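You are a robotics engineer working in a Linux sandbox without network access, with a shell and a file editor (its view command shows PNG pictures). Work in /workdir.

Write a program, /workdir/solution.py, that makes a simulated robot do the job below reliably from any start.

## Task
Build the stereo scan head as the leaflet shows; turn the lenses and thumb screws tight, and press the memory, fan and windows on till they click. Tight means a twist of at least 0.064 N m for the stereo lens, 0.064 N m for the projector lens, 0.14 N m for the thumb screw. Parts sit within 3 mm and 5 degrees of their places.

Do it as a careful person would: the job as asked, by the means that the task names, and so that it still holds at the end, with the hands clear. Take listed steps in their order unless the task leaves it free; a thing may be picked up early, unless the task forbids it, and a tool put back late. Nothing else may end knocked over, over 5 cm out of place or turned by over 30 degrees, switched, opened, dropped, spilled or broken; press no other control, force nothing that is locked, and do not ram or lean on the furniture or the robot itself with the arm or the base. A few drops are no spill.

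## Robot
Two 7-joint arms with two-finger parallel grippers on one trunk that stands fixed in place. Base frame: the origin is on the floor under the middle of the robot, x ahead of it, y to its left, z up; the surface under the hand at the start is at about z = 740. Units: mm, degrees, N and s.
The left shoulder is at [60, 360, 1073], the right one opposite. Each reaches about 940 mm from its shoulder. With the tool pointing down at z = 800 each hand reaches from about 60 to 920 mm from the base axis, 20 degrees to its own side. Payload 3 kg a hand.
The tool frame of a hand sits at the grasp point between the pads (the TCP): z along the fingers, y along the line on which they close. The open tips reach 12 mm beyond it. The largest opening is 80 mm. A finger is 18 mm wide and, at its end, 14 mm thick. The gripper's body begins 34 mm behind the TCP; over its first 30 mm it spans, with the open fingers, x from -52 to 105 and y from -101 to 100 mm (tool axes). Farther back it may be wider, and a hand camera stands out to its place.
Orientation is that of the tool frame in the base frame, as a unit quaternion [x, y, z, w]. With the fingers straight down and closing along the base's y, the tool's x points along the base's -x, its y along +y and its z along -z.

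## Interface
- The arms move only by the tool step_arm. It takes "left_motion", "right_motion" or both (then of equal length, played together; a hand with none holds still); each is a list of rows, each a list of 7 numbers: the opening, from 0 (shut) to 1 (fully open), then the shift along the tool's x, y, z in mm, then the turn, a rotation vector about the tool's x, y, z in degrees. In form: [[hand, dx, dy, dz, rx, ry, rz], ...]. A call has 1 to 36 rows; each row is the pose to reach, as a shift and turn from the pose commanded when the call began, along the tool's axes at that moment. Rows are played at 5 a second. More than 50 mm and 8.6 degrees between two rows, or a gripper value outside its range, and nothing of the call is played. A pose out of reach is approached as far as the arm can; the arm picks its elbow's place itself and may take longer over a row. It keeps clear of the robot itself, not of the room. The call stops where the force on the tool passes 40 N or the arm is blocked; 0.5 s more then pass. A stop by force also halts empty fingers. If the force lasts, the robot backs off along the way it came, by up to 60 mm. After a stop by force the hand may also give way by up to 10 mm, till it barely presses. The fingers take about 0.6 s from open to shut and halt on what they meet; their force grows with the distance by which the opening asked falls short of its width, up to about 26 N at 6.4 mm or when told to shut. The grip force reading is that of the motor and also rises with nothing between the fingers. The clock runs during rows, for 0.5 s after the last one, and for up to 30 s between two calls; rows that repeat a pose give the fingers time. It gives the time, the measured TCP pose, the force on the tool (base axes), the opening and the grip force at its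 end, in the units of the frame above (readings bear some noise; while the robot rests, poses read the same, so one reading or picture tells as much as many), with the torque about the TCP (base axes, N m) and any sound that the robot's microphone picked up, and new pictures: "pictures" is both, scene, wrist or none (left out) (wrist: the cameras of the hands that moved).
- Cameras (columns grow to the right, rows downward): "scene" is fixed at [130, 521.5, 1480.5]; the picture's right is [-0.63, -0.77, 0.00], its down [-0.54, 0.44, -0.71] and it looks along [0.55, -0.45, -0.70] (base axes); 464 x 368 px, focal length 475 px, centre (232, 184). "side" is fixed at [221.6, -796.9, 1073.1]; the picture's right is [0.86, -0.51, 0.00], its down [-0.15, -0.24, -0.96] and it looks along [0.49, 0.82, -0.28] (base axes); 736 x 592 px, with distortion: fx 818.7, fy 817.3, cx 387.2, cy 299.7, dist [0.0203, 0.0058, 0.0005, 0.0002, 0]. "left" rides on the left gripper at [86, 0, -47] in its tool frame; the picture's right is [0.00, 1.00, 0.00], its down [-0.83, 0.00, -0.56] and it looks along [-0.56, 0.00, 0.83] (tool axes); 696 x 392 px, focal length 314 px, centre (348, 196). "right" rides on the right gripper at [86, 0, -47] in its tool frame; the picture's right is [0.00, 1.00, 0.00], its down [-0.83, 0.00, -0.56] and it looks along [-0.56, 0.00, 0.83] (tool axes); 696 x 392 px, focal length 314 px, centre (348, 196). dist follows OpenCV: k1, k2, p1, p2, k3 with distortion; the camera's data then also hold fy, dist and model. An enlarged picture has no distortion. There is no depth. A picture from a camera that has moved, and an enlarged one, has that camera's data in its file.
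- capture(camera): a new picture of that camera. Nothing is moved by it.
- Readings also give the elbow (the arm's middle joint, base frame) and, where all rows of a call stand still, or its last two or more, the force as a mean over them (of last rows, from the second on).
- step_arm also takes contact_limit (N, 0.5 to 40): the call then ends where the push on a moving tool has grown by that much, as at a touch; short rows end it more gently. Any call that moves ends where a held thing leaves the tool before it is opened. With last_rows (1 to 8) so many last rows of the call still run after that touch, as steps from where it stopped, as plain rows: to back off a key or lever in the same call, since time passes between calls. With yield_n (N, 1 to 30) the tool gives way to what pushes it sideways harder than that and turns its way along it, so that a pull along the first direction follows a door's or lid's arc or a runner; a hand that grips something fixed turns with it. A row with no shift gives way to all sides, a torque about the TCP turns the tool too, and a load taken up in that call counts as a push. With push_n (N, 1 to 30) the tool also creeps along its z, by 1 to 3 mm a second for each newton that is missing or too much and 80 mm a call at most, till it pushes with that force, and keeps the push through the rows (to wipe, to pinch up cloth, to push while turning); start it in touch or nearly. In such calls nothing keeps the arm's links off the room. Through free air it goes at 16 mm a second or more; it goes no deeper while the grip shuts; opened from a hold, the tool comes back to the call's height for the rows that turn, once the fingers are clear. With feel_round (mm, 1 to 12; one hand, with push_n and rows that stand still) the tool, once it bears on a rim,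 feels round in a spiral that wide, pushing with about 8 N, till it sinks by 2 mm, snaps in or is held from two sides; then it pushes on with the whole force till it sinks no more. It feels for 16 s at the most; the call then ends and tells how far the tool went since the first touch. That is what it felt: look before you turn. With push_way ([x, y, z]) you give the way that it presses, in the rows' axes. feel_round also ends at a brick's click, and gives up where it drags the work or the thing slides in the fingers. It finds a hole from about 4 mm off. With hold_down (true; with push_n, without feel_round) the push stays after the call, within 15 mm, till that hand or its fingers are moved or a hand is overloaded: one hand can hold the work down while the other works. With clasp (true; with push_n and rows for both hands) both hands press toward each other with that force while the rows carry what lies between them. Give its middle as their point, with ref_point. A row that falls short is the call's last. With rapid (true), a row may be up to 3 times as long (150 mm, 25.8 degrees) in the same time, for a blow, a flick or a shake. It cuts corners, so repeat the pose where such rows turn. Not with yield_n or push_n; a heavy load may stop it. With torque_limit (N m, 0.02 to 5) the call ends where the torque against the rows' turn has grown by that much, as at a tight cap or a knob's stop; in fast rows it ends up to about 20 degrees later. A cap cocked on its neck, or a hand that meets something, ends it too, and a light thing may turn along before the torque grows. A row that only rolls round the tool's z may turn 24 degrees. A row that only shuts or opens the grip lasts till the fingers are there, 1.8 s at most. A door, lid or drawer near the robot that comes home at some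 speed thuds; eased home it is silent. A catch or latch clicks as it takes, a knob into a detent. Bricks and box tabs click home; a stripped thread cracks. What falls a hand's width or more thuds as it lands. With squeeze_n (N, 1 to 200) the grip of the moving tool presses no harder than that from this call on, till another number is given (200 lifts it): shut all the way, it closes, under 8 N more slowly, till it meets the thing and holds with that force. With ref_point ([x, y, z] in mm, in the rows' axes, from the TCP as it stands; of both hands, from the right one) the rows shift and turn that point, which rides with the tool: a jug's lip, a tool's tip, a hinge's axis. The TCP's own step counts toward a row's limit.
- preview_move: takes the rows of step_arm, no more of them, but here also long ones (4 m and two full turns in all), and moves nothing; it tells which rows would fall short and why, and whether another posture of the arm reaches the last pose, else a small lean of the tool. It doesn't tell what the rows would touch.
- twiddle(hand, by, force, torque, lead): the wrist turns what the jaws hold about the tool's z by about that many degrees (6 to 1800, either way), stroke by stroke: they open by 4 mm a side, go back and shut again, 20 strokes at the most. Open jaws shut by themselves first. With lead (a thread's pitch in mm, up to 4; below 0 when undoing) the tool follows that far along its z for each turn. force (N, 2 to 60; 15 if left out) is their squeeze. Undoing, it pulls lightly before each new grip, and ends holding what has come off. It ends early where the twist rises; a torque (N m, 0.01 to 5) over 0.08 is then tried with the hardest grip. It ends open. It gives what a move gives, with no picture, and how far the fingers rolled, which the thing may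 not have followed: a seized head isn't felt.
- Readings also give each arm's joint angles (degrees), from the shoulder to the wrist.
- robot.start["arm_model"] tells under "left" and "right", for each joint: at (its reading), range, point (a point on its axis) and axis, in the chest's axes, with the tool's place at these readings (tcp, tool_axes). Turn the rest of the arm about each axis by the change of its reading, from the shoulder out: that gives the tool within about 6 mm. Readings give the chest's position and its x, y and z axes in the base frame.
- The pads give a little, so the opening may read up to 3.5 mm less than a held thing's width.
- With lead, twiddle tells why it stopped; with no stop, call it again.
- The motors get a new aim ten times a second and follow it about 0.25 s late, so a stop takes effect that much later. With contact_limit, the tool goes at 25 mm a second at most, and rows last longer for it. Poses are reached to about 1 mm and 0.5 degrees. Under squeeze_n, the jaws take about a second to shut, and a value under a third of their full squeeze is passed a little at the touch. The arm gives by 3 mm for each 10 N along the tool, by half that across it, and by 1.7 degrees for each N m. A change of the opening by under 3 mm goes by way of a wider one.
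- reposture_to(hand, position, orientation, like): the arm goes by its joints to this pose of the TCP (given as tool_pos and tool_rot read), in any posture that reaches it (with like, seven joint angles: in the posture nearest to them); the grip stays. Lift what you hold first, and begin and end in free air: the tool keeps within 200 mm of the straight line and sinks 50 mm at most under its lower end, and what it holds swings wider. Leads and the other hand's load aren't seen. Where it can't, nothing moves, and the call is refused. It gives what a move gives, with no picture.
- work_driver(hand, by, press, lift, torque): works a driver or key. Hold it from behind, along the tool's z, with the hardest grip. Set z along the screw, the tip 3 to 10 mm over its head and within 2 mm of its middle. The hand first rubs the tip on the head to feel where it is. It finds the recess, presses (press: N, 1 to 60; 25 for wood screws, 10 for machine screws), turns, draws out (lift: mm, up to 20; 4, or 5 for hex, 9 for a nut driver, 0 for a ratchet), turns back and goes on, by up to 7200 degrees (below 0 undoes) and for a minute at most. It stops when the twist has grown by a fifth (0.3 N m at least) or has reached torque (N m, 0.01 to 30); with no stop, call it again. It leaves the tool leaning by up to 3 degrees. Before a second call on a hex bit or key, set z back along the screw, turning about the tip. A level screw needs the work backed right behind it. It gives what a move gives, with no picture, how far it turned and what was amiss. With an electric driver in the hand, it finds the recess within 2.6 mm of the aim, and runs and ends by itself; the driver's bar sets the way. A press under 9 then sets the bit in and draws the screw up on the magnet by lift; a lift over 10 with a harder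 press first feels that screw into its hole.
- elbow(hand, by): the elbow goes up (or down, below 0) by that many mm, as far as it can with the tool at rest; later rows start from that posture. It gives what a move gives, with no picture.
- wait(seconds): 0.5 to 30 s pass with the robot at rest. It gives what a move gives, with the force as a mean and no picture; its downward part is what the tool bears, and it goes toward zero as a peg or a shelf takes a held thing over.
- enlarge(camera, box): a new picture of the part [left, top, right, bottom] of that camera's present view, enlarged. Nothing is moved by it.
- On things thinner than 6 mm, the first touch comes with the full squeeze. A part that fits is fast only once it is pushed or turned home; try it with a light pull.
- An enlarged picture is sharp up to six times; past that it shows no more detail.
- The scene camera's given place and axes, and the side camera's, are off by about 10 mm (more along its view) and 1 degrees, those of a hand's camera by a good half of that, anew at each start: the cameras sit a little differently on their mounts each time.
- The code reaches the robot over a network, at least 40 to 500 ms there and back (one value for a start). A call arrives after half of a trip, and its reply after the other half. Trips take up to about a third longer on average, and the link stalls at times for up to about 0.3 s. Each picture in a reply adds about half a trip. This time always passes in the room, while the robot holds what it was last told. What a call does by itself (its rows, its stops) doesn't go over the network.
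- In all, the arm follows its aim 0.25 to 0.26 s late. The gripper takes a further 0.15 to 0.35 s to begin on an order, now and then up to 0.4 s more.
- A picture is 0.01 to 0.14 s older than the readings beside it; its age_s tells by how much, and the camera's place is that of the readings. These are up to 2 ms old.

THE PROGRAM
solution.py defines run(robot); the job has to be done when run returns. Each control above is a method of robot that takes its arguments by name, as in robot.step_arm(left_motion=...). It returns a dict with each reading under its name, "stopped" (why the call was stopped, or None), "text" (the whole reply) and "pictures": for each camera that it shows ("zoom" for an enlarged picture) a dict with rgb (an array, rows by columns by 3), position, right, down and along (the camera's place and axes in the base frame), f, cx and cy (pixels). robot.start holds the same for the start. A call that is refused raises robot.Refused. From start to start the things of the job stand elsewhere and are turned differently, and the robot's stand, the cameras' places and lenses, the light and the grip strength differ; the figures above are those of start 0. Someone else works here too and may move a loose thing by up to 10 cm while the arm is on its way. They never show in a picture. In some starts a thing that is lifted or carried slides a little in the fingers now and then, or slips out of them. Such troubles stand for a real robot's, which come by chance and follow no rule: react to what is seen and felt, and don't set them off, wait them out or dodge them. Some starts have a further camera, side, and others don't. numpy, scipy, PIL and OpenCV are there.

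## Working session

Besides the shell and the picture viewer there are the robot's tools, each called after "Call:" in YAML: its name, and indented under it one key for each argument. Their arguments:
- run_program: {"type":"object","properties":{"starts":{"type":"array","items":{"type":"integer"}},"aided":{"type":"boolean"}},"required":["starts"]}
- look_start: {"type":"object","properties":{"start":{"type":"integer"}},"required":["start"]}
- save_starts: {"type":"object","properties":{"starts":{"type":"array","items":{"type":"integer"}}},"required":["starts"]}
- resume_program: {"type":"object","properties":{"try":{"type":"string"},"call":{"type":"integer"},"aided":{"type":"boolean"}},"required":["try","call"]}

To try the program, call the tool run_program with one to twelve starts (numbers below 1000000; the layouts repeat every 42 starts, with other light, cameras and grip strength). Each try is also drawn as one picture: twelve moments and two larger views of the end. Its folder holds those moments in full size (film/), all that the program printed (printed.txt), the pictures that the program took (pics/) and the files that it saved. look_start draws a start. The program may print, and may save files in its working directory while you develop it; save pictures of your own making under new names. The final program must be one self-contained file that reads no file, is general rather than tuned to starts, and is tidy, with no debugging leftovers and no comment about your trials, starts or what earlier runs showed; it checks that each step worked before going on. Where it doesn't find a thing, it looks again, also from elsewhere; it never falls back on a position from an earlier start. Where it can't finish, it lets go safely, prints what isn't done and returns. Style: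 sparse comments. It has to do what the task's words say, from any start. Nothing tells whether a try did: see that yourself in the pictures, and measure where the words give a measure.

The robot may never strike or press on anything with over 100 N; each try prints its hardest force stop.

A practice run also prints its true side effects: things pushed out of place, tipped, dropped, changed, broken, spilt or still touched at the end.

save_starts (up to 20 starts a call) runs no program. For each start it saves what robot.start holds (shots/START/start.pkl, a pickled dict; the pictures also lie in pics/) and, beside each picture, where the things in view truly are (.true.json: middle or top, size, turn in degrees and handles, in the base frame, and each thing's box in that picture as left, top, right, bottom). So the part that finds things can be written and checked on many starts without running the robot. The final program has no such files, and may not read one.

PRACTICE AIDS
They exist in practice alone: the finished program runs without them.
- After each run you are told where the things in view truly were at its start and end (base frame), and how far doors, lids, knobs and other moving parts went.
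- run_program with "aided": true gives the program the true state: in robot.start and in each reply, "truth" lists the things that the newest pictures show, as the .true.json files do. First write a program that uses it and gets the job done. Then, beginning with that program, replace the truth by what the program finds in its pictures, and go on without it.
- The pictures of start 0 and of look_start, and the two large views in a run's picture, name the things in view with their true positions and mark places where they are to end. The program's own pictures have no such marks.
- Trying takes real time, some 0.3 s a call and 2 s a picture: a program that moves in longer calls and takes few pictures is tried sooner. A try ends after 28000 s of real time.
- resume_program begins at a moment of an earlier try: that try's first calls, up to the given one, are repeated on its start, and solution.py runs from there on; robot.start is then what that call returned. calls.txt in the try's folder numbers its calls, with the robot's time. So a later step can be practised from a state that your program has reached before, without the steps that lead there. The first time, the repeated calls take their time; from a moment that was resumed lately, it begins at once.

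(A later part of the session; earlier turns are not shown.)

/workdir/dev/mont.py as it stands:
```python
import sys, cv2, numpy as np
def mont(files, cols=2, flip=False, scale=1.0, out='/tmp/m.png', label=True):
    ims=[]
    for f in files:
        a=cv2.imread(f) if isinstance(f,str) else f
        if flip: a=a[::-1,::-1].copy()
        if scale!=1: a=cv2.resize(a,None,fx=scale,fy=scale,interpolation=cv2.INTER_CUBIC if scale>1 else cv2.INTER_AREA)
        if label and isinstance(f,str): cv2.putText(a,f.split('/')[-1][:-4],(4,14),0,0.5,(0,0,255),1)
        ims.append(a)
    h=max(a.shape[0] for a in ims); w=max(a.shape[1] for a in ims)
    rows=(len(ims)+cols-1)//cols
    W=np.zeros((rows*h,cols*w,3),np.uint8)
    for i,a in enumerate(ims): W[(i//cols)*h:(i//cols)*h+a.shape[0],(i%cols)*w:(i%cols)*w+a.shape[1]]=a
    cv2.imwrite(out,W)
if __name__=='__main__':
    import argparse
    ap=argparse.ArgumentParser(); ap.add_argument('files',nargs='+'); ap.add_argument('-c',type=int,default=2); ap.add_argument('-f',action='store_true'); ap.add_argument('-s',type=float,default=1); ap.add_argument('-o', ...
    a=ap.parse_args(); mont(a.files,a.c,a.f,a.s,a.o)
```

```bash
cd /workdir && ls && wc -l src/*.py && cat /tmp/cov3.py; cat dev/offline.py; ls runs/044_start33
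```

```text
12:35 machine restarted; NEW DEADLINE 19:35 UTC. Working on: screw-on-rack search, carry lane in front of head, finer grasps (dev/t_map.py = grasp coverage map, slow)
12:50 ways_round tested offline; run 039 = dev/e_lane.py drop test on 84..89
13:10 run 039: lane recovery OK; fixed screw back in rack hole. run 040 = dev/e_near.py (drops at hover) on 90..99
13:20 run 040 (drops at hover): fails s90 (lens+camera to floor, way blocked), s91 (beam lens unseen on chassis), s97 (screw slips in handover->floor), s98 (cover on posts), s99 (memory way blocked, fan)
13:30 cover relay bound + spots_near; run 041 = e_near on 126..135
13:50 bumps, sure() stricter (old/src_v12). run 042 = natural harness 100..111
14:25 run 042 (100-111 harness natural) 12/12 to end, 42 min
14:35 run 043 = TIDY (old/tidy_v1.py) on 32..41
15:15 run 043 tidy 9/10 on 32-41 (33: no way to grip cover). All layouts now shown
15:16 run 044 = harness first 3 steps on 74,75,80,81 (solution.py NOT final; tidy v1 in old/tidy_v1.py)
dev
old
pics
runs
shots
solution.py
src
start0
    84 src/a_head.py
   312 src/b_vision.py
   212 src/c_things.py
   299 src/c_x_fallen.py
   238 src/d_arm.py
   178 src/e_plan.py
   248 src/e_x_rescue.py
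   749 src/f_job.py
    11 src/g_run.py
  2331 total
exec(open('/workdir/dev/offline.py').read())
import time
job = load_job(sys.argv[1]); cover, = job.loose(COVER)
print([(t.kind.name, t.T[:2,3].round()) for t in job.things])
print(job.free_spot(cover)[:3,3])
job.things = [t for t in job.things if t.kind in (CHASSIS, COVER, RACK, SCREW, RED, GREEN, WHITE)]
print(job.free_spot(cover)[:3,3]); t0 = time.time()
t, way = job.route(cover, job.named['chassis'].T @ pose(0, 0, 16))
print(tilt_of(cover.T), way.arm.side, way.cost, way.grasp[:3, 3], lean_and_yaw(cover.T @ way.grasp), way.goal[:3, 3], tilt_of(way.goal), time.time() - t0)
import glob, json, pickle, types, sys
exec(''.join(open(f).read() for f in sorted(glob.glob('/workdir/src/*.py'))))
np.set_printoptions(precision=2, suppress=True, linewidth=200)
note = print
KINDS = {n: x for n, x in list(globals().items()) if isinstance(x, Kind)}
def load_job(path, start=0):
    S = pickle.load(open(path, 'rb'))
    job = Job(types.SimpleNamespace(start=pickle.load(open('/workdir/shots/%d/start.pkl' % start, 'rb'))))
    for n, d in S['things']:
        t = Thing(KINDS[n], d['T']); vars(t).update(d); job.things.append(t)
    job.named = {k: job.things[i] for k, i in S['named'].items()}
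    for a, d in zip(job.arms, S['arms']): vars(a).update(d)
    vars(job).update(S['other'])
    return job
def load_view(path):
    picture, mount, blockers, fits = pickle.load(open(path, 'rb'))
    v = View(picture, mount, blockers); v.fits = fits
    return v
def draw(v, items, scale=1):
    im = cv2.resize(v.rgb.astype(np.uint8)[:, :, ::-1], None, fx=scale, fy=scale, interpolation=cv2.INTER_CUBIC)
    for model, T in items:
        for p in Edges(model, T, v).uv:
            cv2.circle(im, tuple(int(x) for x in np.round(((p + 0.5) * scale - 0.5) * 16)), 14, (255, 0, 255), -1, cv2.LINE_AA, 4)
    return im
sys.path.insert(0, '/workdir/dev')
from mont import mont
calls.txt
ck_036.pkl
ck_055.pkl
ck_097.pkl
ck_115.pkl
ck_146.pkl
film
film.png
log.txt
pics
printed.txt
s070.jpg
s070.pkl
s076.jpg
s076.pkl
s082.jpg
s082.pkl
solution.py
survey.pkl
v038.jpg
v038.pkl
v042.jpg
v042.pkl
v045.jpg
v045.pkl
v053.jpg
v053.pkl
v084.jpg
v084.pkl
v087.jpg
v087.pkl
v090.jpg
v090.pkl
v091.jpg
v091.pkl
v097.jpg
v097.pkl
v100.jpg
v100.pkl
v103.jpg
v103.pkl
v106.jpg
v106.pkl
v107.jpg
v107.pkl
v115.jpg
v115.pkl
v119.jpg
v119.pkl
v128.jpg
v128.pkl
v131.jpg
v131.pkl
v132.jpg
v132.pkl
v146.jpg
v146.pkl
```

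```bash
cd /workdir && cat src/f_job.py
```

```text
# ---------------------------------------------------------------- the job

Step = collections.namedtuple('Step', 'name kind base u entry rest seat click twist')

# A part goes on its base at u along it. Its foot enters at the level `entry`, comes to `rest` under a light
# push and ends at `seat`, clicked home or turned tight.
STEPS = [Step(*s) for s in (
    ('board', BOARD, 'chassis', -62, 31, 25, 25, False, 0),
    ('heat sink', SINK, 'board', -13, 11, 3.1, 3.1, False, 0),
    ('memory', MEMORY, 'board', 22, 9.3, 6.8, 1.6, True, 0),
    ('fan', FAN, 'heat sink', 0, 20, 17, 16, True, 0),
    ('projector', PROJECTOR, 'chassis', 18, 23, 16, 16, False, 0),
    ('left camera', CAMERA, 'chassis', -125, 23, 16, 16, False, 0),
    ('right camera', CAMERA, 'chassis', 125, 23, 16, 16, False, 0),
    ('slide', SLIDE, 'projector', 0, 30, 23.5, 23.5, False, 0),
    ('projector lens', BEAM_LENS, 'projector', 0, 39, 26.4, 24, False, 0.064),
    ('left lens', LENS, 'left camera', 0, 33, 30.2, 28, False, 0.064),
    ('right lens', LENS, 'right camera', 0, 33, 30.2, 28, False, 0.064),
    ('cartridge', CARTRIDGE, 'chassis', 89, 26, 16, 16, False, 0),
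    ('texture camera', TEXTURE, 'chassis', 58, 23, 16, 16, False, 0),
    ('cover', COVER, 'chassis', 0, 28, 16, 16, False, 0),
    ('left screw', SCREW, 'cover', -170, 73, 67, 61, False, 0.14),
    ('right screw', SCREW, 'cover', 170, 73, 67, 61, False, 0.14),
    ('left red window', RED, 'cover', -125, 73, 69.3, 68, True, 0),
    ('white window', WHITE, 'cover', 18, 73, 69.3, 68, True, 0),
    ('green window', GREEN, 'cover', 58, 73, 69.3, 68, True, 0),
    ('right red window', RED, 'cover', 125, 73, 69.3, 68, True, 0))]

# Kind, how many, and the side on which they are laid out (0: either).
KIT = ((COVER, 1, 0),
       (FULL_RACK, 1, 1), (BOARD, 1, 1), (SINK, 1, 1), (FAN, 1, 1), (RED, 2, 1), (GREEN, 1, 1), (WHITE, 1, 1),
       (PROJECTOR, 1, -1), (CAMERA, 2, -1), (TEXTURE, 1, -1), (CARTRIDGE, 1, -1), (SLIDE, 1, -1), (LENS, 2, -1),
       (BEAM_LENS, 1, -1))

# The left hand's place, yaw and pitch for the first pictures; the right hand mirrors them.
SURVEY = ((540, 270, 1000, 0, 0), (690, 350, 970, -90, 0), (690, 110, 915, -90, -10), (620, 70, 915, 0, 15),
          (690, 110, 915, 75, 0), (680, 150, 930, 75, -28), (740, 200, 940, 0, 0), (650, 110, 1000, 0, 25))

# Places over which to look for a thing that is missing.
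STATIONS = np.array([(x, k * y, TABLE + 15)
                     for x, y in ((600, 140), (600, 400), (820, 130), (800, 400), (620, 620)) for k in (1, -1)])

PAD_PLANE = turn([90, 0, 0])
LEAD = 0.9  # of the threads, per turn


class Bench:
    """Where things are, and moving the hands among them."""

    def __init__(self, robot):
        self.arms = [Arm(robot, 'left'), Arm(robot, 'right')]
        self.things, self.bumps, self.named, self.astray = [], [], {}, False
        self.leaflet = self.cover_spot = self.target = None

    def obstacles(self, *left_out):
        return Obstacles([t for t in self.things if t not in left_out], self.leaflet, self.bumps)

    def blockers(self, near, subjects):
        return [(t.T, t.kind.solids) for t in self.things
                if t not in subjects and distance(t.T, near) < t.kind.radius + 150]

    def loose(self, kind):
        return [t for t in self.things if t.kind is kind and t not in self.named.values()]

    def vacant(self, T):
        return 460 < T[0, 3] < 960 and not any(t.covers(T[:3, 3]) for t in self.things)

    def park(self, arm):
        home = hand_pose((480, 430 * arm.sign, 1030), 0)
        if np.linalg.norm(arm.aim[:3, 3] - home[:3, 3]) > 20:
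            arm.move(arm.lifted(arm.aim, 900), home, speed=48)
        if arm.wound():
            arm.unwind()

    def make_way(self, arm):
        for other in self.arms:
            if other is not arm or arm.wound():
                self.park(other)

    def ways_round(self, arm, goal, cover):
        """Low paths onto the cover from its front: what falls close behind it is beyond the fingers' reach."""
        (u, v, _), (to, _, _) = (apply(inv(cover.T), H[:3, 3]) for H in (arm.aim, goal))
        turning, vias = arm.between(arm.aim, goal, 10), []
        for along, H in ((math.copysign(250, u), turning[len(turning) // 2]), (to, goal)):
            x, y, _ = apply(cover.T, [along, -80, 0])
            vias.append(pose(max(x, 550) - H[0, 3], y - H[1, 3], TABLE - H[2, 3]) @ H)
        corner, front = vias if v > -60 else (raised(arm.aim, TABLE - arm.aim[2, 3]), vias[1])
        for lane in np.arange(goal[2, 3] - 87, goal[2, 3], 12):
            for level in np.arange(max(lane, arm.aim[2, 3]), goal[2, 3] + 10, 15):
                legs = (arm.aim, level), (corner, level), (corner, lane), (front, lane), (front, goal[2, 3] + 5)
                path = [arm.lifted(*leg) for leg in (*legs, (goal, goal[2, 3] + 5))]
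                if all(arm.reaches(H) for H in path[1:-1]):
                    yield path

    def ways_across(self, arm, goal):
        """Paths to over the goal, the lowest first. A load is rather taken round a thing than high over it."""
        cover = self.named.get('cover')
        if arm.held and cover and cover.covers((goal @ arm.hold)[:3, 3]) and not cover.covers(arm.held.middle):
            yield from self.ways_round(arm, goal, cover)
        lowest = max(arm.aim[2, 3], goal[2, 3])
        for level in np.arange(lowest, max(lowest, 960) + 1, 10):
            start, end = (arm.lifted(T, level) for T in (arm.aim, goal))
            yield start, end
            if arm.held and distance(start, end) > 100:
                path, aside = arm.between(start, end, 10), np.cross(unit((end - start)[:3, 3]), [0, 0, 1])
                detours = (pose(*by * aside) @ path[int(t * len(path))]
                           for by in (40, -40, 80, -80) for t in (0.5, 0.75))
                yield from ((start, via, end) for via in detours if via[0, 3] > 560 and arm.reaches(via))
        yield start, end

    def travel(self, arm, goal, opening=None):
        """Up, across and down, just high enough to clear everything, even if the load should sag."""
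        points = hand_skin(round(max(arm.width, opening or 0)))
        if arm.held:
            points = np.r_[points, apply(inv(arm.at) @ raised(arm.held.T, -20), arm.held.kind.skin)]
        obstacles = self.obstacles(arm.held)
        for _ in range(2):
            for path in self.ways_across(arm, goal):
                swept = [apply(T, points) for A, B in zip(path, path[1:]) for T in arm.between(A, B, 10)]
                if obstacles.clearance(np.array(swept)).min() > 14:
                    break
            if arm.move((path[0], 25), *path[1:], (goal, 20), speed=22 if arm.held else 40, opening=opening):
                return
            self.park(arm)
        raise Trouble('the way is blocked')

    def look(self, arm, target=None, radius=0.0, subjects=()):
        view = arm.look(target, radius)
        view.blockers += self.blockers(arm.at, subjects)
        return view

    def look_at(self, arm, thing, margin=18):
        return self.look(arm, thing.middle, thing.kind.radius + margin, [thing])

    def vantage(self, arm, thing, wish):
        """The wished pose of the hand, or else one from which the neighbours hide less of the thing."""
        points, blockers, obstacles = apply(thing.T, thing.kind.skin), self.blockers(thing.T, [thing]), self.obstacles()
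        above = [hand_pose(thing.middle + [0, 0, 110], yaw_of(wish @ DOWN) + yaw) @ pose(-x)
                 for yaw in range(0, 360, 45) for x in (20, 50)]
        poses = [wish] + [H for H, cost in zip(above, stance_cost(arm, above, 80, obstacles)) if cost < 2]
        return max(poses, key=lambda H: min(0.75, unhidden(points, apply(H, CAMERA_AT), blockers).mean()))

    def viewpoints(self, point, span, pitches):
        """An arm and three poses from which its camera, `span` away, sees the point from different sides."""
        arm, obstacles = self.arms[int(point[1] < 0)], self.obstacles()
        for tried in (pitches, (5, 20, 35)):
            poses = [hand_pose(point, yaw, pitch) @ pose(*-(CAMERA_AT + span * CAMERA_WAY))
                     for yaw in range(0, 360, 30) for pitch in tried]
            costs = stance_cost(arm, poses, 80, obstacles) + awkward(arm, poses)
            poses = [H for H, cost in zip(poses, costs) if cost < 2.5]
            if len(poses) > 3:
                break
        ball, blockers = point + patch([-8, 8], [-8, 8], [0, 8]), self.blockers(pose(*point), ())
        worth = np.array([0.1 + unhidden(ball, apply(H, CAMERA_AT), blockers).mean() - abs(arm.wrist_turn(H)) / 2000
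                          for H in poses])
        ways, chosen = np.array([H[:3, :3] @ CAMERA_WAY for H in poses]), []
        for _ in range(min(3, len(poses))):
            chosen.append(worth.argmax())
            worth = worth * np.minimum(np.linalg.norm(ways - ways[chosen[-1]], axis=1), 0.9)
        return arm, sorted((poses[i] for i in chosen), key=arm.wrist_turn, reverse=bool(arm.wrist_turn(arm.at) > 0))

    def look_round(self, point, radius=None, span=260):
        """Three views of the point: close ones, `radius` wide, or else wide ones from above."""
        arm, poses = self.viewpoints(point, *((170, (-20, 0, 20)) if radius else (span, (-20, -5))))
        self.make_way(arm)
        views = []
        for H in poses:
            self.travel(arm, H, opening=80)
            views.append(self.look(arm, point if radius else None, radius))
        return views

    def survey(self):
        views = {}
        for arm in self.arms:
            self.park(arm)
        for arm in self.arms:
            s = arm.sign
            views[s] = []
            for x, y, z, yaw, pitch in SURVEY:
                arm.move(hand_pose((x, y * s, z), yaw * s, pitch))
                views[s].append(arm.look())
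            self.park(arm)
            found = find(CHASSIS, views[s][:1], TABLE) or find(CHASSIS, views[s], TABLE)
            if not found:
                raise Trouble('the chassis is nowhere to be seen')
            chassis = calibrate(views[s][:-1], found[0][1])
        self.named['chassis'] = Thing(CHASSIS, chassis)
        self.things.append(self.named['chassis'])
        self.leaflet = find_leaflet([views[1][-1], views[-1][-1]])
        for kind, count, side in KIT:
            seen = [views[side][i] for i in (0, 1, 6)] if side else views[-1][:-1]
            for score, T in find(kind, seen, TABLE, lambda T: self.vacant(T) and T[1, 3] * side >= 0)[:count]:
                if score > 0.38:
                    self.enter(kind, T)
        for kind, count, side in KIT:
            for _ in range(count - len(self.loose(RACK if kind is FULL_RACK else kind))):
                self.seek(kind, pose(650 if side else 840, 250 * side, TABLE, -90))
        self.cover_spot = upright(self.loose(COVER)[0].T, TABLE)

    def enter(self, kind, T):
        if kind is FULL_RACK:
            self.things += [Thing(RACK, T), Thing(MEMORY, T @ pose(z=18))]
            self.things += [Thing(SCREW, T @ pose(u, 0, 6.2)) for u in (-36, -76)]
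        else:
            self.things.append(Thing(kind, T))

    def close_look(self, kind, point, last):
        """The pose of the thing, if it lies near the point. What shows at the pictures' edge is looked at again."""
        for _ in range(2):
            views = self.look_round(point, kind.radius + kind.height / 2 + 14)
            if len(views) < 2:
                return None
            middle = (places(kind, views, self.things, self.leaflet, point, 24, 2) or [(0, point)])[0][1]
            guess = pose(*point - Thing(kind, last).middle) @ last
            T = Sighting(kind, views, middle, self.obstacles()).recognise(guess)
            middle = middle if T is None else Thing(kind, T).middle
            if np.linalg.norm(middle - point) < (12 if T is None else 20):
                break
            point = middle
        return T

    def examine(self, kind, point, last):
        """Looks closely at the point, and enters the thing if it is there. Tells whether it was."""
        T = self.close_look(kind, point, last)
        if T is None:
            return False
        thing = Thing(kind, settled(kind, T, self.things))
        if any(np.linalg.norm(t.middle - thing.middle) < 1.2 * kind.radius for t in self.things if t.kind is kind):
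            return False
        if thing.stands and kind.period:
            thing.T = thing.T @ pose(yaw=kind.period * round(yaw_of(inv(thing.T) @ last) / kind.period))
        elif abs(thing.T[2, 2]) > 0.9999 and not kind.period:
            thing.T = thing.T @ pose(yaw=yaw_of(inv(thing.T) @ self.named['chassis'].T))
        self.things.append(thing)
        return True

    def spot_large(self, kind, views, last):
        """Enters the cover or the full rack if the wide views show it. Tells whether they do."""
        for score, T in find(kind, views, TABLE, self.vacant, 90)[:1]:
            note('   spot', kind.name, score, T[:3, 3])
            if score > 0.5:
                self.enter(kind, T)
                return True
        if kind is FULL_RACK:
            return False
        T = Sighting(kind, views, last[:3, 3], self.obstacles()).follow(raised(last, -40), 90, 40)
        if T is not None:
            self.enter(kind, settled(kind, T, self.things))
        return T is not None

    def seek(self, kind, last):
        """Looks for a thing round its last pose, then all over the table."""
        near, tried = Thing(kind, last).middle, []
        for centre in [np.array([*near[:2], TABLE + 15])] + sorted(STATIONS, key=lambda s: np.linalg.norm(s - near)):
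            views = self.look_round(centre, span=330 if kind is COVER else 260)
            if not views:
                continue
            if kind in (COVER, FULL_RACK):
                if self.spot_large(kind, views, last):
                    return
                continue
            for _, point in places(kind, views, self.things, self.leaflet, centre, 240, 6):
                note('   place', kind.name, _, point)
                if all(np.linalg.norm(point - p) > 20 for p in tried):
                    tried.append(point)
                    if self.examine(kind, point, last):
                        return
        raise Trouble(f'the {kind.name} is nowhere to be seen')

    def follow_rack(self):
        """Finds the rack anew, and with it what stands in it. Tells whether it had moved."""
        rack, = self.loose(RACK)
        load = [t for t in self.things if t is rack or t.kind in RACKED and tilt_of(t.T) < 1 and rack.covers(t.middle)]
        self.things = [t for t in self.things if t not in load]
        views = self.look_round(rack.middle)
        self.things += load
        starts = (search(RACK.model, rack.T @ pose(yaw=yaw), views, 120, 4.0) for yaw in range(-40, 41, 5))
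        T, score = max((settle(RACK, T, views, 5, 5) for T in starts), key=lambda found: found[1])
        note('   rack', score, T[:3, 3], yaw_of(T), rack.T[:3, 3], yaw_of(rack.T))
< truncated lines 280-445 >
...= raised(arm.aim, 1.5)
        arm.move((start, 2), (shift @ start, 8), contact_limit=12)
        self.release(arm)

    def check_hold(self, arm):
        """Looks whether the held thing has slid down in the fingers, and allows for it. Tells by how much."""
        if arm.seen is None:
            return 0.0
        thing = arm.held
        view, model, T = self.look_at(arm, thing, 30), thing.kind.model, arm.at @ arm.seen
        drop = max(np.arange(0, 24, 0.7), key=lambda d: support(model, raised(T, -d), [view])[0] - 0.08 * (d > 1.5))
        now = fit(model, raised(T, -drop), [view], np.array([0.05, 0.05, 3, 1e-4, 1e-4, 1e-4]), reaches=(1.0, 0.7))
        drop, score = T[2, 3] - now[2, 3], support(model, now, [view])[0]
        note('   SLID' if drop > 0.9 else '   sag', drop, score)
        if drop > 0.9:
            arm.slid(drop)
        return drop if score > 0.45 else np.inf

    def release(self, arm):
        """Sets the held thing down on what is just below it."""
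        thing = arm.held
        arm.press(3, 10)
        arm.press(1, 4)
        arm.let_go(5)
        thing.T = upright(thing.T, TABLE) if tilt_of(thing.T) < 25 else thing.T
        arm.move((backed(arm.aim, 35), 10))

    def put_down(self, arm, goal):
        thing = arm.held
        self.travel(arm, raised(goal, 30) @ inv(arm.hold))
        self.check_hold(arm)
        arm.move((raised(goal, 4) @ inv(arm.hold), 5), contact_limit=4)
        self.release(arm)
        if tilt_of(goal) > 1 or thing.kind in RACKED:
            self.find_anew(thing)

    def lay_aside(self, arm):
        thing = arm.held
        spot, way = self.free_spot(thing), Plan(0, arm, inv(arm.hold), width=arm.width)
        hanging, goal = DOWN @ arm.hold, thing.stood
        options = (set_down(thing.kind, way, T, spot, self.obstacles(thing))
                   for T in (np.eye(4), lying_flat(thing.kind, hanging)))
        if goal is None:
            goal = next((w.goal for w in options if w.arm), resting(thing.kind, hanging, spot))
        self.put_down(arm, goal)

    def find_anew(self, thing):
        self.things.remove(thing)
        if thing.kind is COVER or not self.examine(thing.kind, thing.middle, thing.T):
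            self.seek(thing.kind, thing.T)

    def hand_over(self, thing, way):
        """The other hand takes the held thing from its top."""
        giver, other, taker = way.arm, way.handover, way.handover.arm
        self.travel(giver, way.goal @ inv(giver.hold))
        views, aside = [self.look_at(giver, thing, 25)], pose(y=70 * taker.sign)
        try:
            far, near = (thing.T @ other.grasp @ pose(z=-back) for back in (80, 40))
            self.travel(taker, aside @ far, other.width + 2 * other.margin)
            for H in (far, near):
                taker.move((H, 15), contact_limit=6)
                views.append(self.look_at(taker, thing, 25))
                views[-1].blockers.append((giver.at, hand_solids(giver.width)))
            T = Sighting(thing.kind, views, thing.middle, self.obstacles(thing)).follow(thing.T, 14, 12)
            if T is None:
                raise Regrip(f'the {thing.kind.name} is not to be seen in the fingers')
            note('   seen in hand', (inv(thing.T) @ T)[:3, 3], rotvec_of(inv(thing.T) @ T))
            giver.take(thing, inv(giver.at) @ T)
            goal = T @ other.grasp
            if hands_apart(way._replace(grasp=inv(giver.hold)), other) < -0.5:
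                raise Regrip(f'the {thing.kind.name} has slid in the fingers')
            if not taker.move((goal @ pose(z=-25), 8), (goal, 4), contact_limit=4):
                raise Regrip('the hands have met')
            taker.home_in(goal, 0.5)
            self.shut_on(thing, other, goal)
        except Trouble as reason:
            taker.let_go()
            self.withdraw(taker)
            raise Regrip(reason)
        giver.let_go()
        self.withdraw(giver)
        self.note_hold(taker)

    def withdraw(self, arm):
        back = arm.aim @ pose(z=-70)
        arm.move((back, 10), (pose(y=70 * arm.sign) @ back, 25))
        self.park(arm)

    def sight(self, arm, step, spin):
        """From over the place, with the part in hand: the place at its base's foot, as the picture shows it."""
        thing, base = arm.held, self.named[step.base]
        offset = pose(step.u, 0, 0, spin)
        hover = raised(base.T @ offset, 110 if thing.kind is COVER else step.entry + 35)
        self.travel(arm, hover @ inv(arm.hold))
        if self.check_hold(arm) > 6 and thing.kind not in RACKED:
            raise Regrip(f'the {step.name} has slid in the fingers')
        if thing.kind is COVER:
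            return base.T @ offset
        view = self.look(arm, apply(base.T @ offset, [0, 0, step.entry]), thing.kind.radius + 30, [base])
        model, free = base.kind.model, FLAT * [1, 1, 1, 1, 1, 1e-4 if base.kind.radius > 100 else 1]
        T, shifted = (fit(model, start, [view], free) for start in (base.T, search(model, base.T, [view], 3)))
        if support(model, shifted, [view])[0] > support(model, T, [view])[0] + 0.08:
            T = shifted
        score = support(model, T, [view])[0]
        if score < 0.55 or self.astray:
            T, score = max((T, score + 0.05), settle(base.kind, base.T, [view], 10, 3), key=lambda found: found[1])
            note('   wide sight', score, (inv(base.T) @ T)[:2, 3], yaw_of(inv(base.T) @ T))
        if score < 0.42:
            self.astray = True
            raise Regrip(f'the {base.kind.name} is not where it was')
        if distance(T, base.T) > 3:
            self.astray = True
            self.shift_build(T @ inv(base.T))
        if step.kind is SLIDE:
            T = T @ pose(yaw=wrap(yaw_of(inv(T) @ self.named['chassis'].T), 180))
        return T @ offset

    def lower_in(self, arm, step, place, spiral):
        """Lets the held part down into its place, feeling for it if need be. Tells whether it went in."""
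        def is_in():
            x, y, z = (inv(place) @ arm.held.T)[:3, 3]
            note('   level', np.array([x, y, z - step.rest]), rotvec_of(inv(place) @ arm.held.T))
            return z < step.rest + 1.1 and math.hypot(x, y) < 3.5
        above = raised(place, step.entry + 3) @ inv(arm.hold)
        if arm.move((above, 8), contact_limit=6):
            arm.home_in(above)
        arm.clicked = False
        arm.press(4, int(step.entry - step.rest) + 9, yield_n=1.5)
        if is_in() or self.check_hold(arm) > 0.9 and is_in():
            return True
        arm.press(5, 18, rock=min(2.5, 90 / arm.held.kind.radius), yield_n=1.5)
        if is_in() or not spiral:
            return is_in()
        self.astray = True
        arm.press(6, 4, feel_round=spiral)
        return is_in() or self.check_hold(arm) > 0.9 and is_in()

    def click(self, arm):
        for force in (8, 14, 20, 26):
            if not arm.clicked:
                arm.press(force, 6)
        if not arm.clicked:
            arm.press(1, 5)
        return arm.clicked

    def run_down(self, arm, start, step):
        """Turns the part, stroke by stroke, till its twist has risen at the thread's end. Tells whether it has."""
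        due, rolled, width = (step.rest - step.seat) / LEAD * 360, 0, arm.width
        for _ in range(round(2 * due / STROKE) + 4):
            # A weak grip may slip on the head before it reaches the higher torque.
            risen = arm.twiddle(STROKE, 250 * step.twist, 0.2 if rolled < due + 600 else 0.16, LEAD) > 1.1 * step.twist
            rolled += arm.reply['fingers rolled']
            if arm.width < width / 2:
                raise Lost(f'the {step.name} is not in its thread')
            if arm.width < width + 4:
                arm.let_go(5)
            if risen and rolled < 0.6 * due:
                arm.move(start @ pose(yaw=STROKE))
                arm.twiddle(-STROKE, 250 * step.twist, 0.3, -LEAD)
                rolled, risen = rolled - STROKE, False
            arm.move(start)
            arm.home_in(start, 0.9)
            if risen:
                return True
        return False

    def tighten(self, thing, step, goal):
        """Turns the part, which stands in its thread, till it is tight. Tells whether it is."""
        depth, obstacles = step.rest - step.seat, self.obstacles(thing)
        tips = thing.kind.grip[1] - 0.75 * depth
        way = cheapest(plan_strokes(arm, thing.kind, thing.T, tips, obstacles) for arm in self.arms)
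        if not way.arm:
            raise Trouble(f'the {step.name} is out of reach')
        note('   strokes', way.arm.side, way.cost, yaw_of(way.grasp @ DOWN))
        if not self.approach(thing, way):
            return False
        arm, start = way.arm, thing.T @ way.grasp
        self.close_on(thing, way)
        tight = self.run_down(arm, start, step)
        if tight and thing.kind is SCREW:
            arm.play([start] * 5 + arm.between(start, start @ pose(yaw=STROKE), 10), 0)
            arm.let_go(5)
        arm.move((raised(arm.aim, 20), 8), (raised(arm.aim, 45), 15))
        if not tight:
            raise Trouble(f'the {step.name} does not get tight')
        thing.T = upright(thing.T, goal[2, 3] - depth)
        self.astray |= not self.is_home(arm, thing, goal)
        return True

    def is_home(self, arm, thing, place):
        """Looks whether the part, let go, sits in its place."""
        view = self.look_at(arm, thing)
        if support(thing.kind.model, thing.T, [view])[1] < 0.15:
            self.travel(arm, self.vantage(arm, thing, arm.aim))
            view = self.look_at(arm, thing)
        thing.T = along_stripes(thing.kind, fit(thing.kind.model, thing.T, [view]), view)
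        off = 0 if not thing.kind.period else abs(wrap(yaw_of(inv(place) @ thing.T), thing.kind.period))
        note('   left', (inv(place) @ thing.T)[:2, 3], off, support(thing.kind.model, thing.T, [view])[0])
        shown = support(thing.kind.model, thing.T, [view])[0] > 0.45
        return shown and distance(place, thing.T) < 3 and off < (2 if thing.kind is SLIDE else 4.5)

    def leave(self, arm, step, place):
        """Lets go of the part in its place. Tells whether the step is done."""
        thing = arm.held
        arm.press(1, 5)
        arm.let_go()
        thing.T = upright(thing.T, place[2, 3] + (step.rest if step.twist else step.seat))
        arm.move((raised(arm.aim, 20), 8), (raised(arm.aim, 45), 15))
        return not step.twist and (self.is_home(arm, thing, place) or step.click)

    def insert(self, arm, step, spin):
        """Puts the held part in. Tells whether the step is done."""
        for spiral in (0,) if step.kind is COVER else (0, 2, 4):
            place = self.sight(arm, step, spin)
            if self.lower_in(arm, step, place, spiral) and (not step.click or self.click(arm)):
                return self.leave(arm, step, place)
            arm.lift(15)
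        raise Regrip(f'the {step.name} does not go in')

    def carry(self, thing, way, step, goal):
        """Carries out the plan. Tells whether that has finished the step."""
        home = thing.kind is step.kind and np.linalg.norm(((way.handover or way).goal - goal)[:3, 3]) < 1
        if thing.stands and thing.T[2, 3] < TABLE + 1 and thing.kind not in RACKED:
            thing.stood = thing.T
            self.cover_spot = thing.T if thing.kind is COVER else self.cover_spot
            if thing.kind is COVER and not home and abs(way.grasp[0, 3]) + 200 * abs(way.grasp[2, 1]) > 20:
                self.drag(thing, way)
                return False
        self.close_on(thing, way)
        self.note_hold(way.arm)
        try:
            way.arm.lift(25)
        except Stuck:
            if not (home and step.click and distance(thing.T, goal) < 3):
                raise
            way.arm.press(20, 6)
            return self.leave(way.arm, step, raised(goal, -step.rest))
        try:
            if way.handover:
                self.hand_over(thing, way)
                way = way.handover
            if home:
                return self.insert(way.arm, step, yaw_of(inv(goal) @ way.goal))
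            self.put_down(way.arm, way.goal)
        except Regrip as reason:
            note('REGRIP', reason)
            print(f'Gripping anew, because {reason}.')
            self.lay_aside(way.arm)
        return False

    def advance(self, thing, step, goal):
        """Makes the next move for the step. Tells whether that has finished it."""
        self.target = thing
        if step.twist and tilt_of(thing.T) < 10 and distance(thing.T, goal) < 5 and thing.T[2, 3] < goal[2, 3] + 4:
            thing.T = upright(thing.T, goal[2, 3])
            return self.tighten(thing, step, goal)
        self.target, way = self.route(thing, goal)
        note(step.name, '/', self.target.kind.name, 'handover' if way.handover else 'final' if distance(way.goal, goal) < 1 else 'relay', way.arm.side, way.cost, way.grasp[:3, 3], lean_and_yaw(self.target.T @ way.grasp), way.margin, way.width, way.loose)
        return self.approach(self.target, way) and self.carry(self.target, way, step, goal)

    def recover(self, thing, reason, goal):
        """Draws the hands back and finds the thing that has got away. It may have dropped into its place."""
        for arm in self.arms:
            if arm.at[2, 3] < 1000:
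                arm.let_go(4)
                arm.move((backed(arm.aim, 40), 10))
        if isinstance(reason, Missing) and thing.kind in RACKED and self.follow_rack():
            return
        kind, last = thing.kind, thing.T
        self.things.remove(thing)
        if kind is COVER or distance(last, goal) > 25 or not self.examine(kind, Thing(kind, goal).middle, last):
            self.seek(kind, last)

    def fit_part(self, step):
        def rank(thing):
            far = thing.stands * distance(thing.T, goal)
            return self.choose(thing, thing.T, goal).cost if thing.kind is SCREW and far > 5 else far

        self.astray |= step.kind is COVER
        self.bumps.clear()
        for _ in range(16):
            if self.astray:
                self.relocate()
            goal = self.named[step.base].T @ pose(step.u, 0, step.rest)
            thing = min(self.loose(step.kind), key=rank)
            try:
                if self.advance(thing, step, goal):
                    self.named[step.name] = thing
                    return
            except Lost as reason:
                note('LOST', reason)
                print(f'Looking again, because {reason}.')
                self.recover(self.target, reason, goal)
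        raise Trouble(f'the {step.name} does not get into its place')

    def finish(self):
        """Sets down whatever is held, and draws both hands clear."""
        for arm in self.arms:
            with contextlib.suppress(Trouble, arm.robot.Refused):
                if arm.held:
                    self.lay_aside(arm)
            with contextlib.suppress(Trouble, arm.robot.Refused):
                self.park(arm)
```

```bash
cd /workdir && sed -n 278,448p src/f_job.py
```

```text
        T, score = max((settle(RACK, T, views, 5, 5) for T in starts), key=lambda found: found[1])
        note('   rack', score, T[:3, 3], yaw_of(T), rack.T[:3, 3], yaw_of(rack.T))
        shift = T @ inv(rack.T)
        if score < 0.45 or distance(T, rack.T) < 4 and abs(yaw_of(shift)) < 4:
            return False
        for thing in load:
            thing.T = shift @ thing.T
        return True

    def relocate(self):
        """Finds the chassis anew, and with it all that is on it."""
        arm, chassis = self.arms[1], self.named['chassis']
        body = self.named.get('cover', chassis)
        self.make_way(arm)
        views = []
        for u in (-90, 90):
            self.travel(arm, hand_pose(apply(chassis.T, [u, -30, 185]), yaw_of(chassis.T) + 90), opening=80)
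            views.append(self.look(arm, subjects=[body]))
            views[-1].blockers += self.blockers(body.T, [body])
        T, score = settle(body.kind, body.T, views, 6, 2)
        if score < 0.45:
            views = self.look_round(body.middle, span=330)
            for view in views:
                view.blockers = view.blockers[:1]
            score, T = max([(score + 0.03, T)] + find(body.kind, views, body.T[2, 3]), key=lambda found: found[0])
        if score < 0.35:
            raise Trouble('the chassis is nowhere to be seen')
        note('relocate', score, (inv(body.T) @ T)[:2, 3], yaw_of(inv(body.T) @ T))
        self.shift_build(T @ inv(body.T))
        self.astray = False

    def shift_build(self, shift):
        for thing in self.named.values():
            thing.T = shift @ thing.T


class Job(Bench):
    def choose(self, thing, start, goal):
        obstacles = self.obstacles(thing)
        return cheapest(plan(arm, thing.kind, start, goal, obstacles) for arm in self.arms)

    def spots_near(self, start):
        """Places for the cover, first those that are near `start` and within upright reach."""
        def cost(T):
            return distance(T, start) / 20 - min(15, max(arm.spare_reach(T @ middle) for arm in self.arms))

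        middle = grasp_pose(COVER, 0, 55, 0)
        return sorted((pose(-dx, dy) @ start for dx in range(0, 121, 10) for dy in range(-160, 161, 20)), key=cost)

    def free_spot(self, thing):
        if thing.kind is COVER:
            obstacles, skin = self.obstacles(thing), COVER.skin + [0, 0, 18]
            spots = (T for T in self.spots_near(self.cover_spot) if obstacles.clearance(apply(T, skin)) > 15)
            return next(spots, self.cover_spot)
        others = np.concatenate([apply(t.T, t.kind.skin) for t in self.things if t is not thing])[:, :2]
        spots = patch(np.arange(520, 640, 10), np.arange(-150, 151, 15), [TABLE])
        room = np.linalg.norm(spots[:, None, :2] - others, axis=-1).min(1)
        return pose(*spots[(np.minimum(room, 125) - 0.05 * np.abs(spots[:, 1])).argmax()])

    def draw_near(self, cover, goal, bound):
        """A plan that draws the cover over the table to within upright reach."""
        obstacles = self.obstacles(cover)
        way = cheapest(plan_stretch(arm, cover.T, obstacles) for arm in self.arms)
        for T in self.spots_near(cover.T) if way.arm else ():
            swept = np.array([apply(raised(cover.T + t * (T - cover.T), 18), COVER.skin)
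                              for t in np.linspace(0.2, 1, 9)])
            if (way.arm.reaches(T @ way.grasp, 12) and (obstacles.clearance(swept) > np.linspace(5, 17, 9)).all()
                    and stance_cost(way.arm, [T @ way.grasp], 76, obstacles) < 5
                    and self.choose(cover, T, goal).cost < bound):
                return way._replace(goal=T)
        return NO_PLAN

    def route_upright(self, thing, goal):
        """A plan that takes the thing to its goal, or else to a place on the table from which that is easier."""
        direct = self.choose(thing, thing.T, goal)
        if thing.kind in RACKED or direct.arm and tilt_of(direct.grasp) > 179:
            return direct
        if thing.kind is COVER:
            if direct.cost < 3:
                return direct
            nearer = self.draw_near(thing, goal, min(6, direct.cost - 1.5))
            return nearer if nearer.arm else direct
        best, total = direct, direct.cost - 2.5
        for yaw in {yaw_of(goal), yaw_of(thing.T)} if thing.kind.period else (0,):
            spot = self.free_spot(thing) @ pose(yaw=yaw)
            onward = self.choose(thing, spot, goal).cost
            first = self.choose(thing, thing.T, spot) if onward < total else NO_PLAN
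            if first.arm and onward + first.cost / 4 < total:
                best, total = first, onward + first.cost / 4
        return best

    def route(self, thing, goal):
        """The next move: this thing, or else a neighbour that is in the way, and its plan."""
        way = self.route_upright(thing, goal) if thing.stands else NO_PLAN
        if not way.arm:
            way = rescue(thing.kind, thing.T, self.arms, goal, self.free_spot(thing), self.obstacles(thing))
        if way.arm:
            return thing, way
        near = [t for t in self.things if t.stands and t.kind.grip and t.kind not in (*RACKED, COVER)
                and t is not thing and t not in self.named.values()]
        for other in sorted(near, key=lambda t: distance(t.T, thing.T))[:3]:
            way = self.choose(other, other.T, self.free_spot(other) @ pose(yaw=yaw_of(other.T)))
            if way.arm and distance(other.T, thing.T) < 130:
                return other, way
        raise Trouble(f'there is no way to grip the {thing.kind.name}')

    def approach(self, thing, way):
        """Goes over the thing and looks. Tells whether it lies as the plan took it to."""
        arm, kind, before = way.arm, thing.kind, thing.T
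        self.make_way(arm)
        over, opening = backed(thing.T @ way.grasp, 45), min(80, way.width + 2 * way.margin)
        stands = [self.vantage(arm, thing, over)]
        if kind is MEMORY and thing.stands:
            stands.insert(0, raised(over, 15) @ pose(y=50 * np.sign(over[:2, 1] @ (arm.shoulder - thing.middle)[:2])))
        views = []
        for H in stands:
            self.travel(arm, H, opening)
            views.append(self.look_at(arm, thing))
        if thing.stands:
            T, score = settle(kind, thing.T, views, *((10, 3) if kind is COVER else (5, 8)))
            thing.T = along_stripes(kind, T, views[-1])
        else:
            T = fit(LIKENESS[kind].model, thing.T, views)
            note('   still there', LIKENESS[kind].score(T, views), distance(T, thing.T))
            score = LIKENESS[kind].score(T, views) - 0.15 if distance(T, thing.T) < 4 else 0
        if score < 0.45:
            thing.T = before
            raise Missing(f'the {kind.name} is not where it was')
        if distance(before, thing.T) > 3 or abs(wrap(yaw_of(thing.T) - yaw_of(before))) > 5:
            return False
        if H is not over:
            self.travel(arm, over)
        return True

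    def shut_on(self, thing, way, goal):
        arm = way.arm
        arm.grip(0)
        if not max(0 if way.loose else way.width - 4, 0.25 * way.width, 1.2) < arm.width < way.width + 3:
            raise Lost(f'the {thing.kind.name} is not gripped')
        dx, _, dz = (inv(goal) @ arm.at)[:3, 3]
        arm.take(thing, inv(way.grasp @ pose(dx, 0, dz)))

    def close_on(self, thing, way):
        arm, goal = way.arm, thing.T @ way.grasp
        thin = apply(thing.T, thing.kind.skin)[:, 2].max() - apply(goal, hand_skin(0))[:, 2].min() < 4
        stop = raised(goal, 2 * thin)
        whole = arm.move((backed(stop, 22), 10), (stop, 5), contact_limit=8)
        if not whole and np.linalg.norm((arm.at - stop)[:3, 3]) > 2.5:
            self.bumps.append((goal, arm.opening))
            raise Lost(f'the fingers met something at the {thing.kind.name}')
        if not arm.reply['stopped']:
            arm.home_in(stop, 0.5)
        if thin:
            arm.press(1.5, 9)
        self.shut_on(thing, way, goal)

    def note_hold(self, arm):
        """Keeps how the camera sees the held thing, so as to tell later whether it has slid."""
        thing = arm.held
        view, free = self.look_at(arm, thing, 30), np.array([2, 2, 0.3, 0.02, 0.02, 0.05])
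        T = fit(thing.kind.model, thing.T, [view], free, arm.at @ pose(z=5) @ PAD_PLANE)
        arm.seen = inv(arm.at) @ T if support(thing.kind.model, T, [view])[1] > 0.15 else None
        note('   in hand', support(thing.kind.model, T, [view])[0])

    def drag(self, thing, way):
        arm, shift = way.arm, way.goal @ inv(thing.T)
        self.close_on(thing, way)
        start = raised(arm.aim, 1.5)
        arm.move((start, 2), (shift @ start, 8), contact_limit=12)
        self.release(arm)
```

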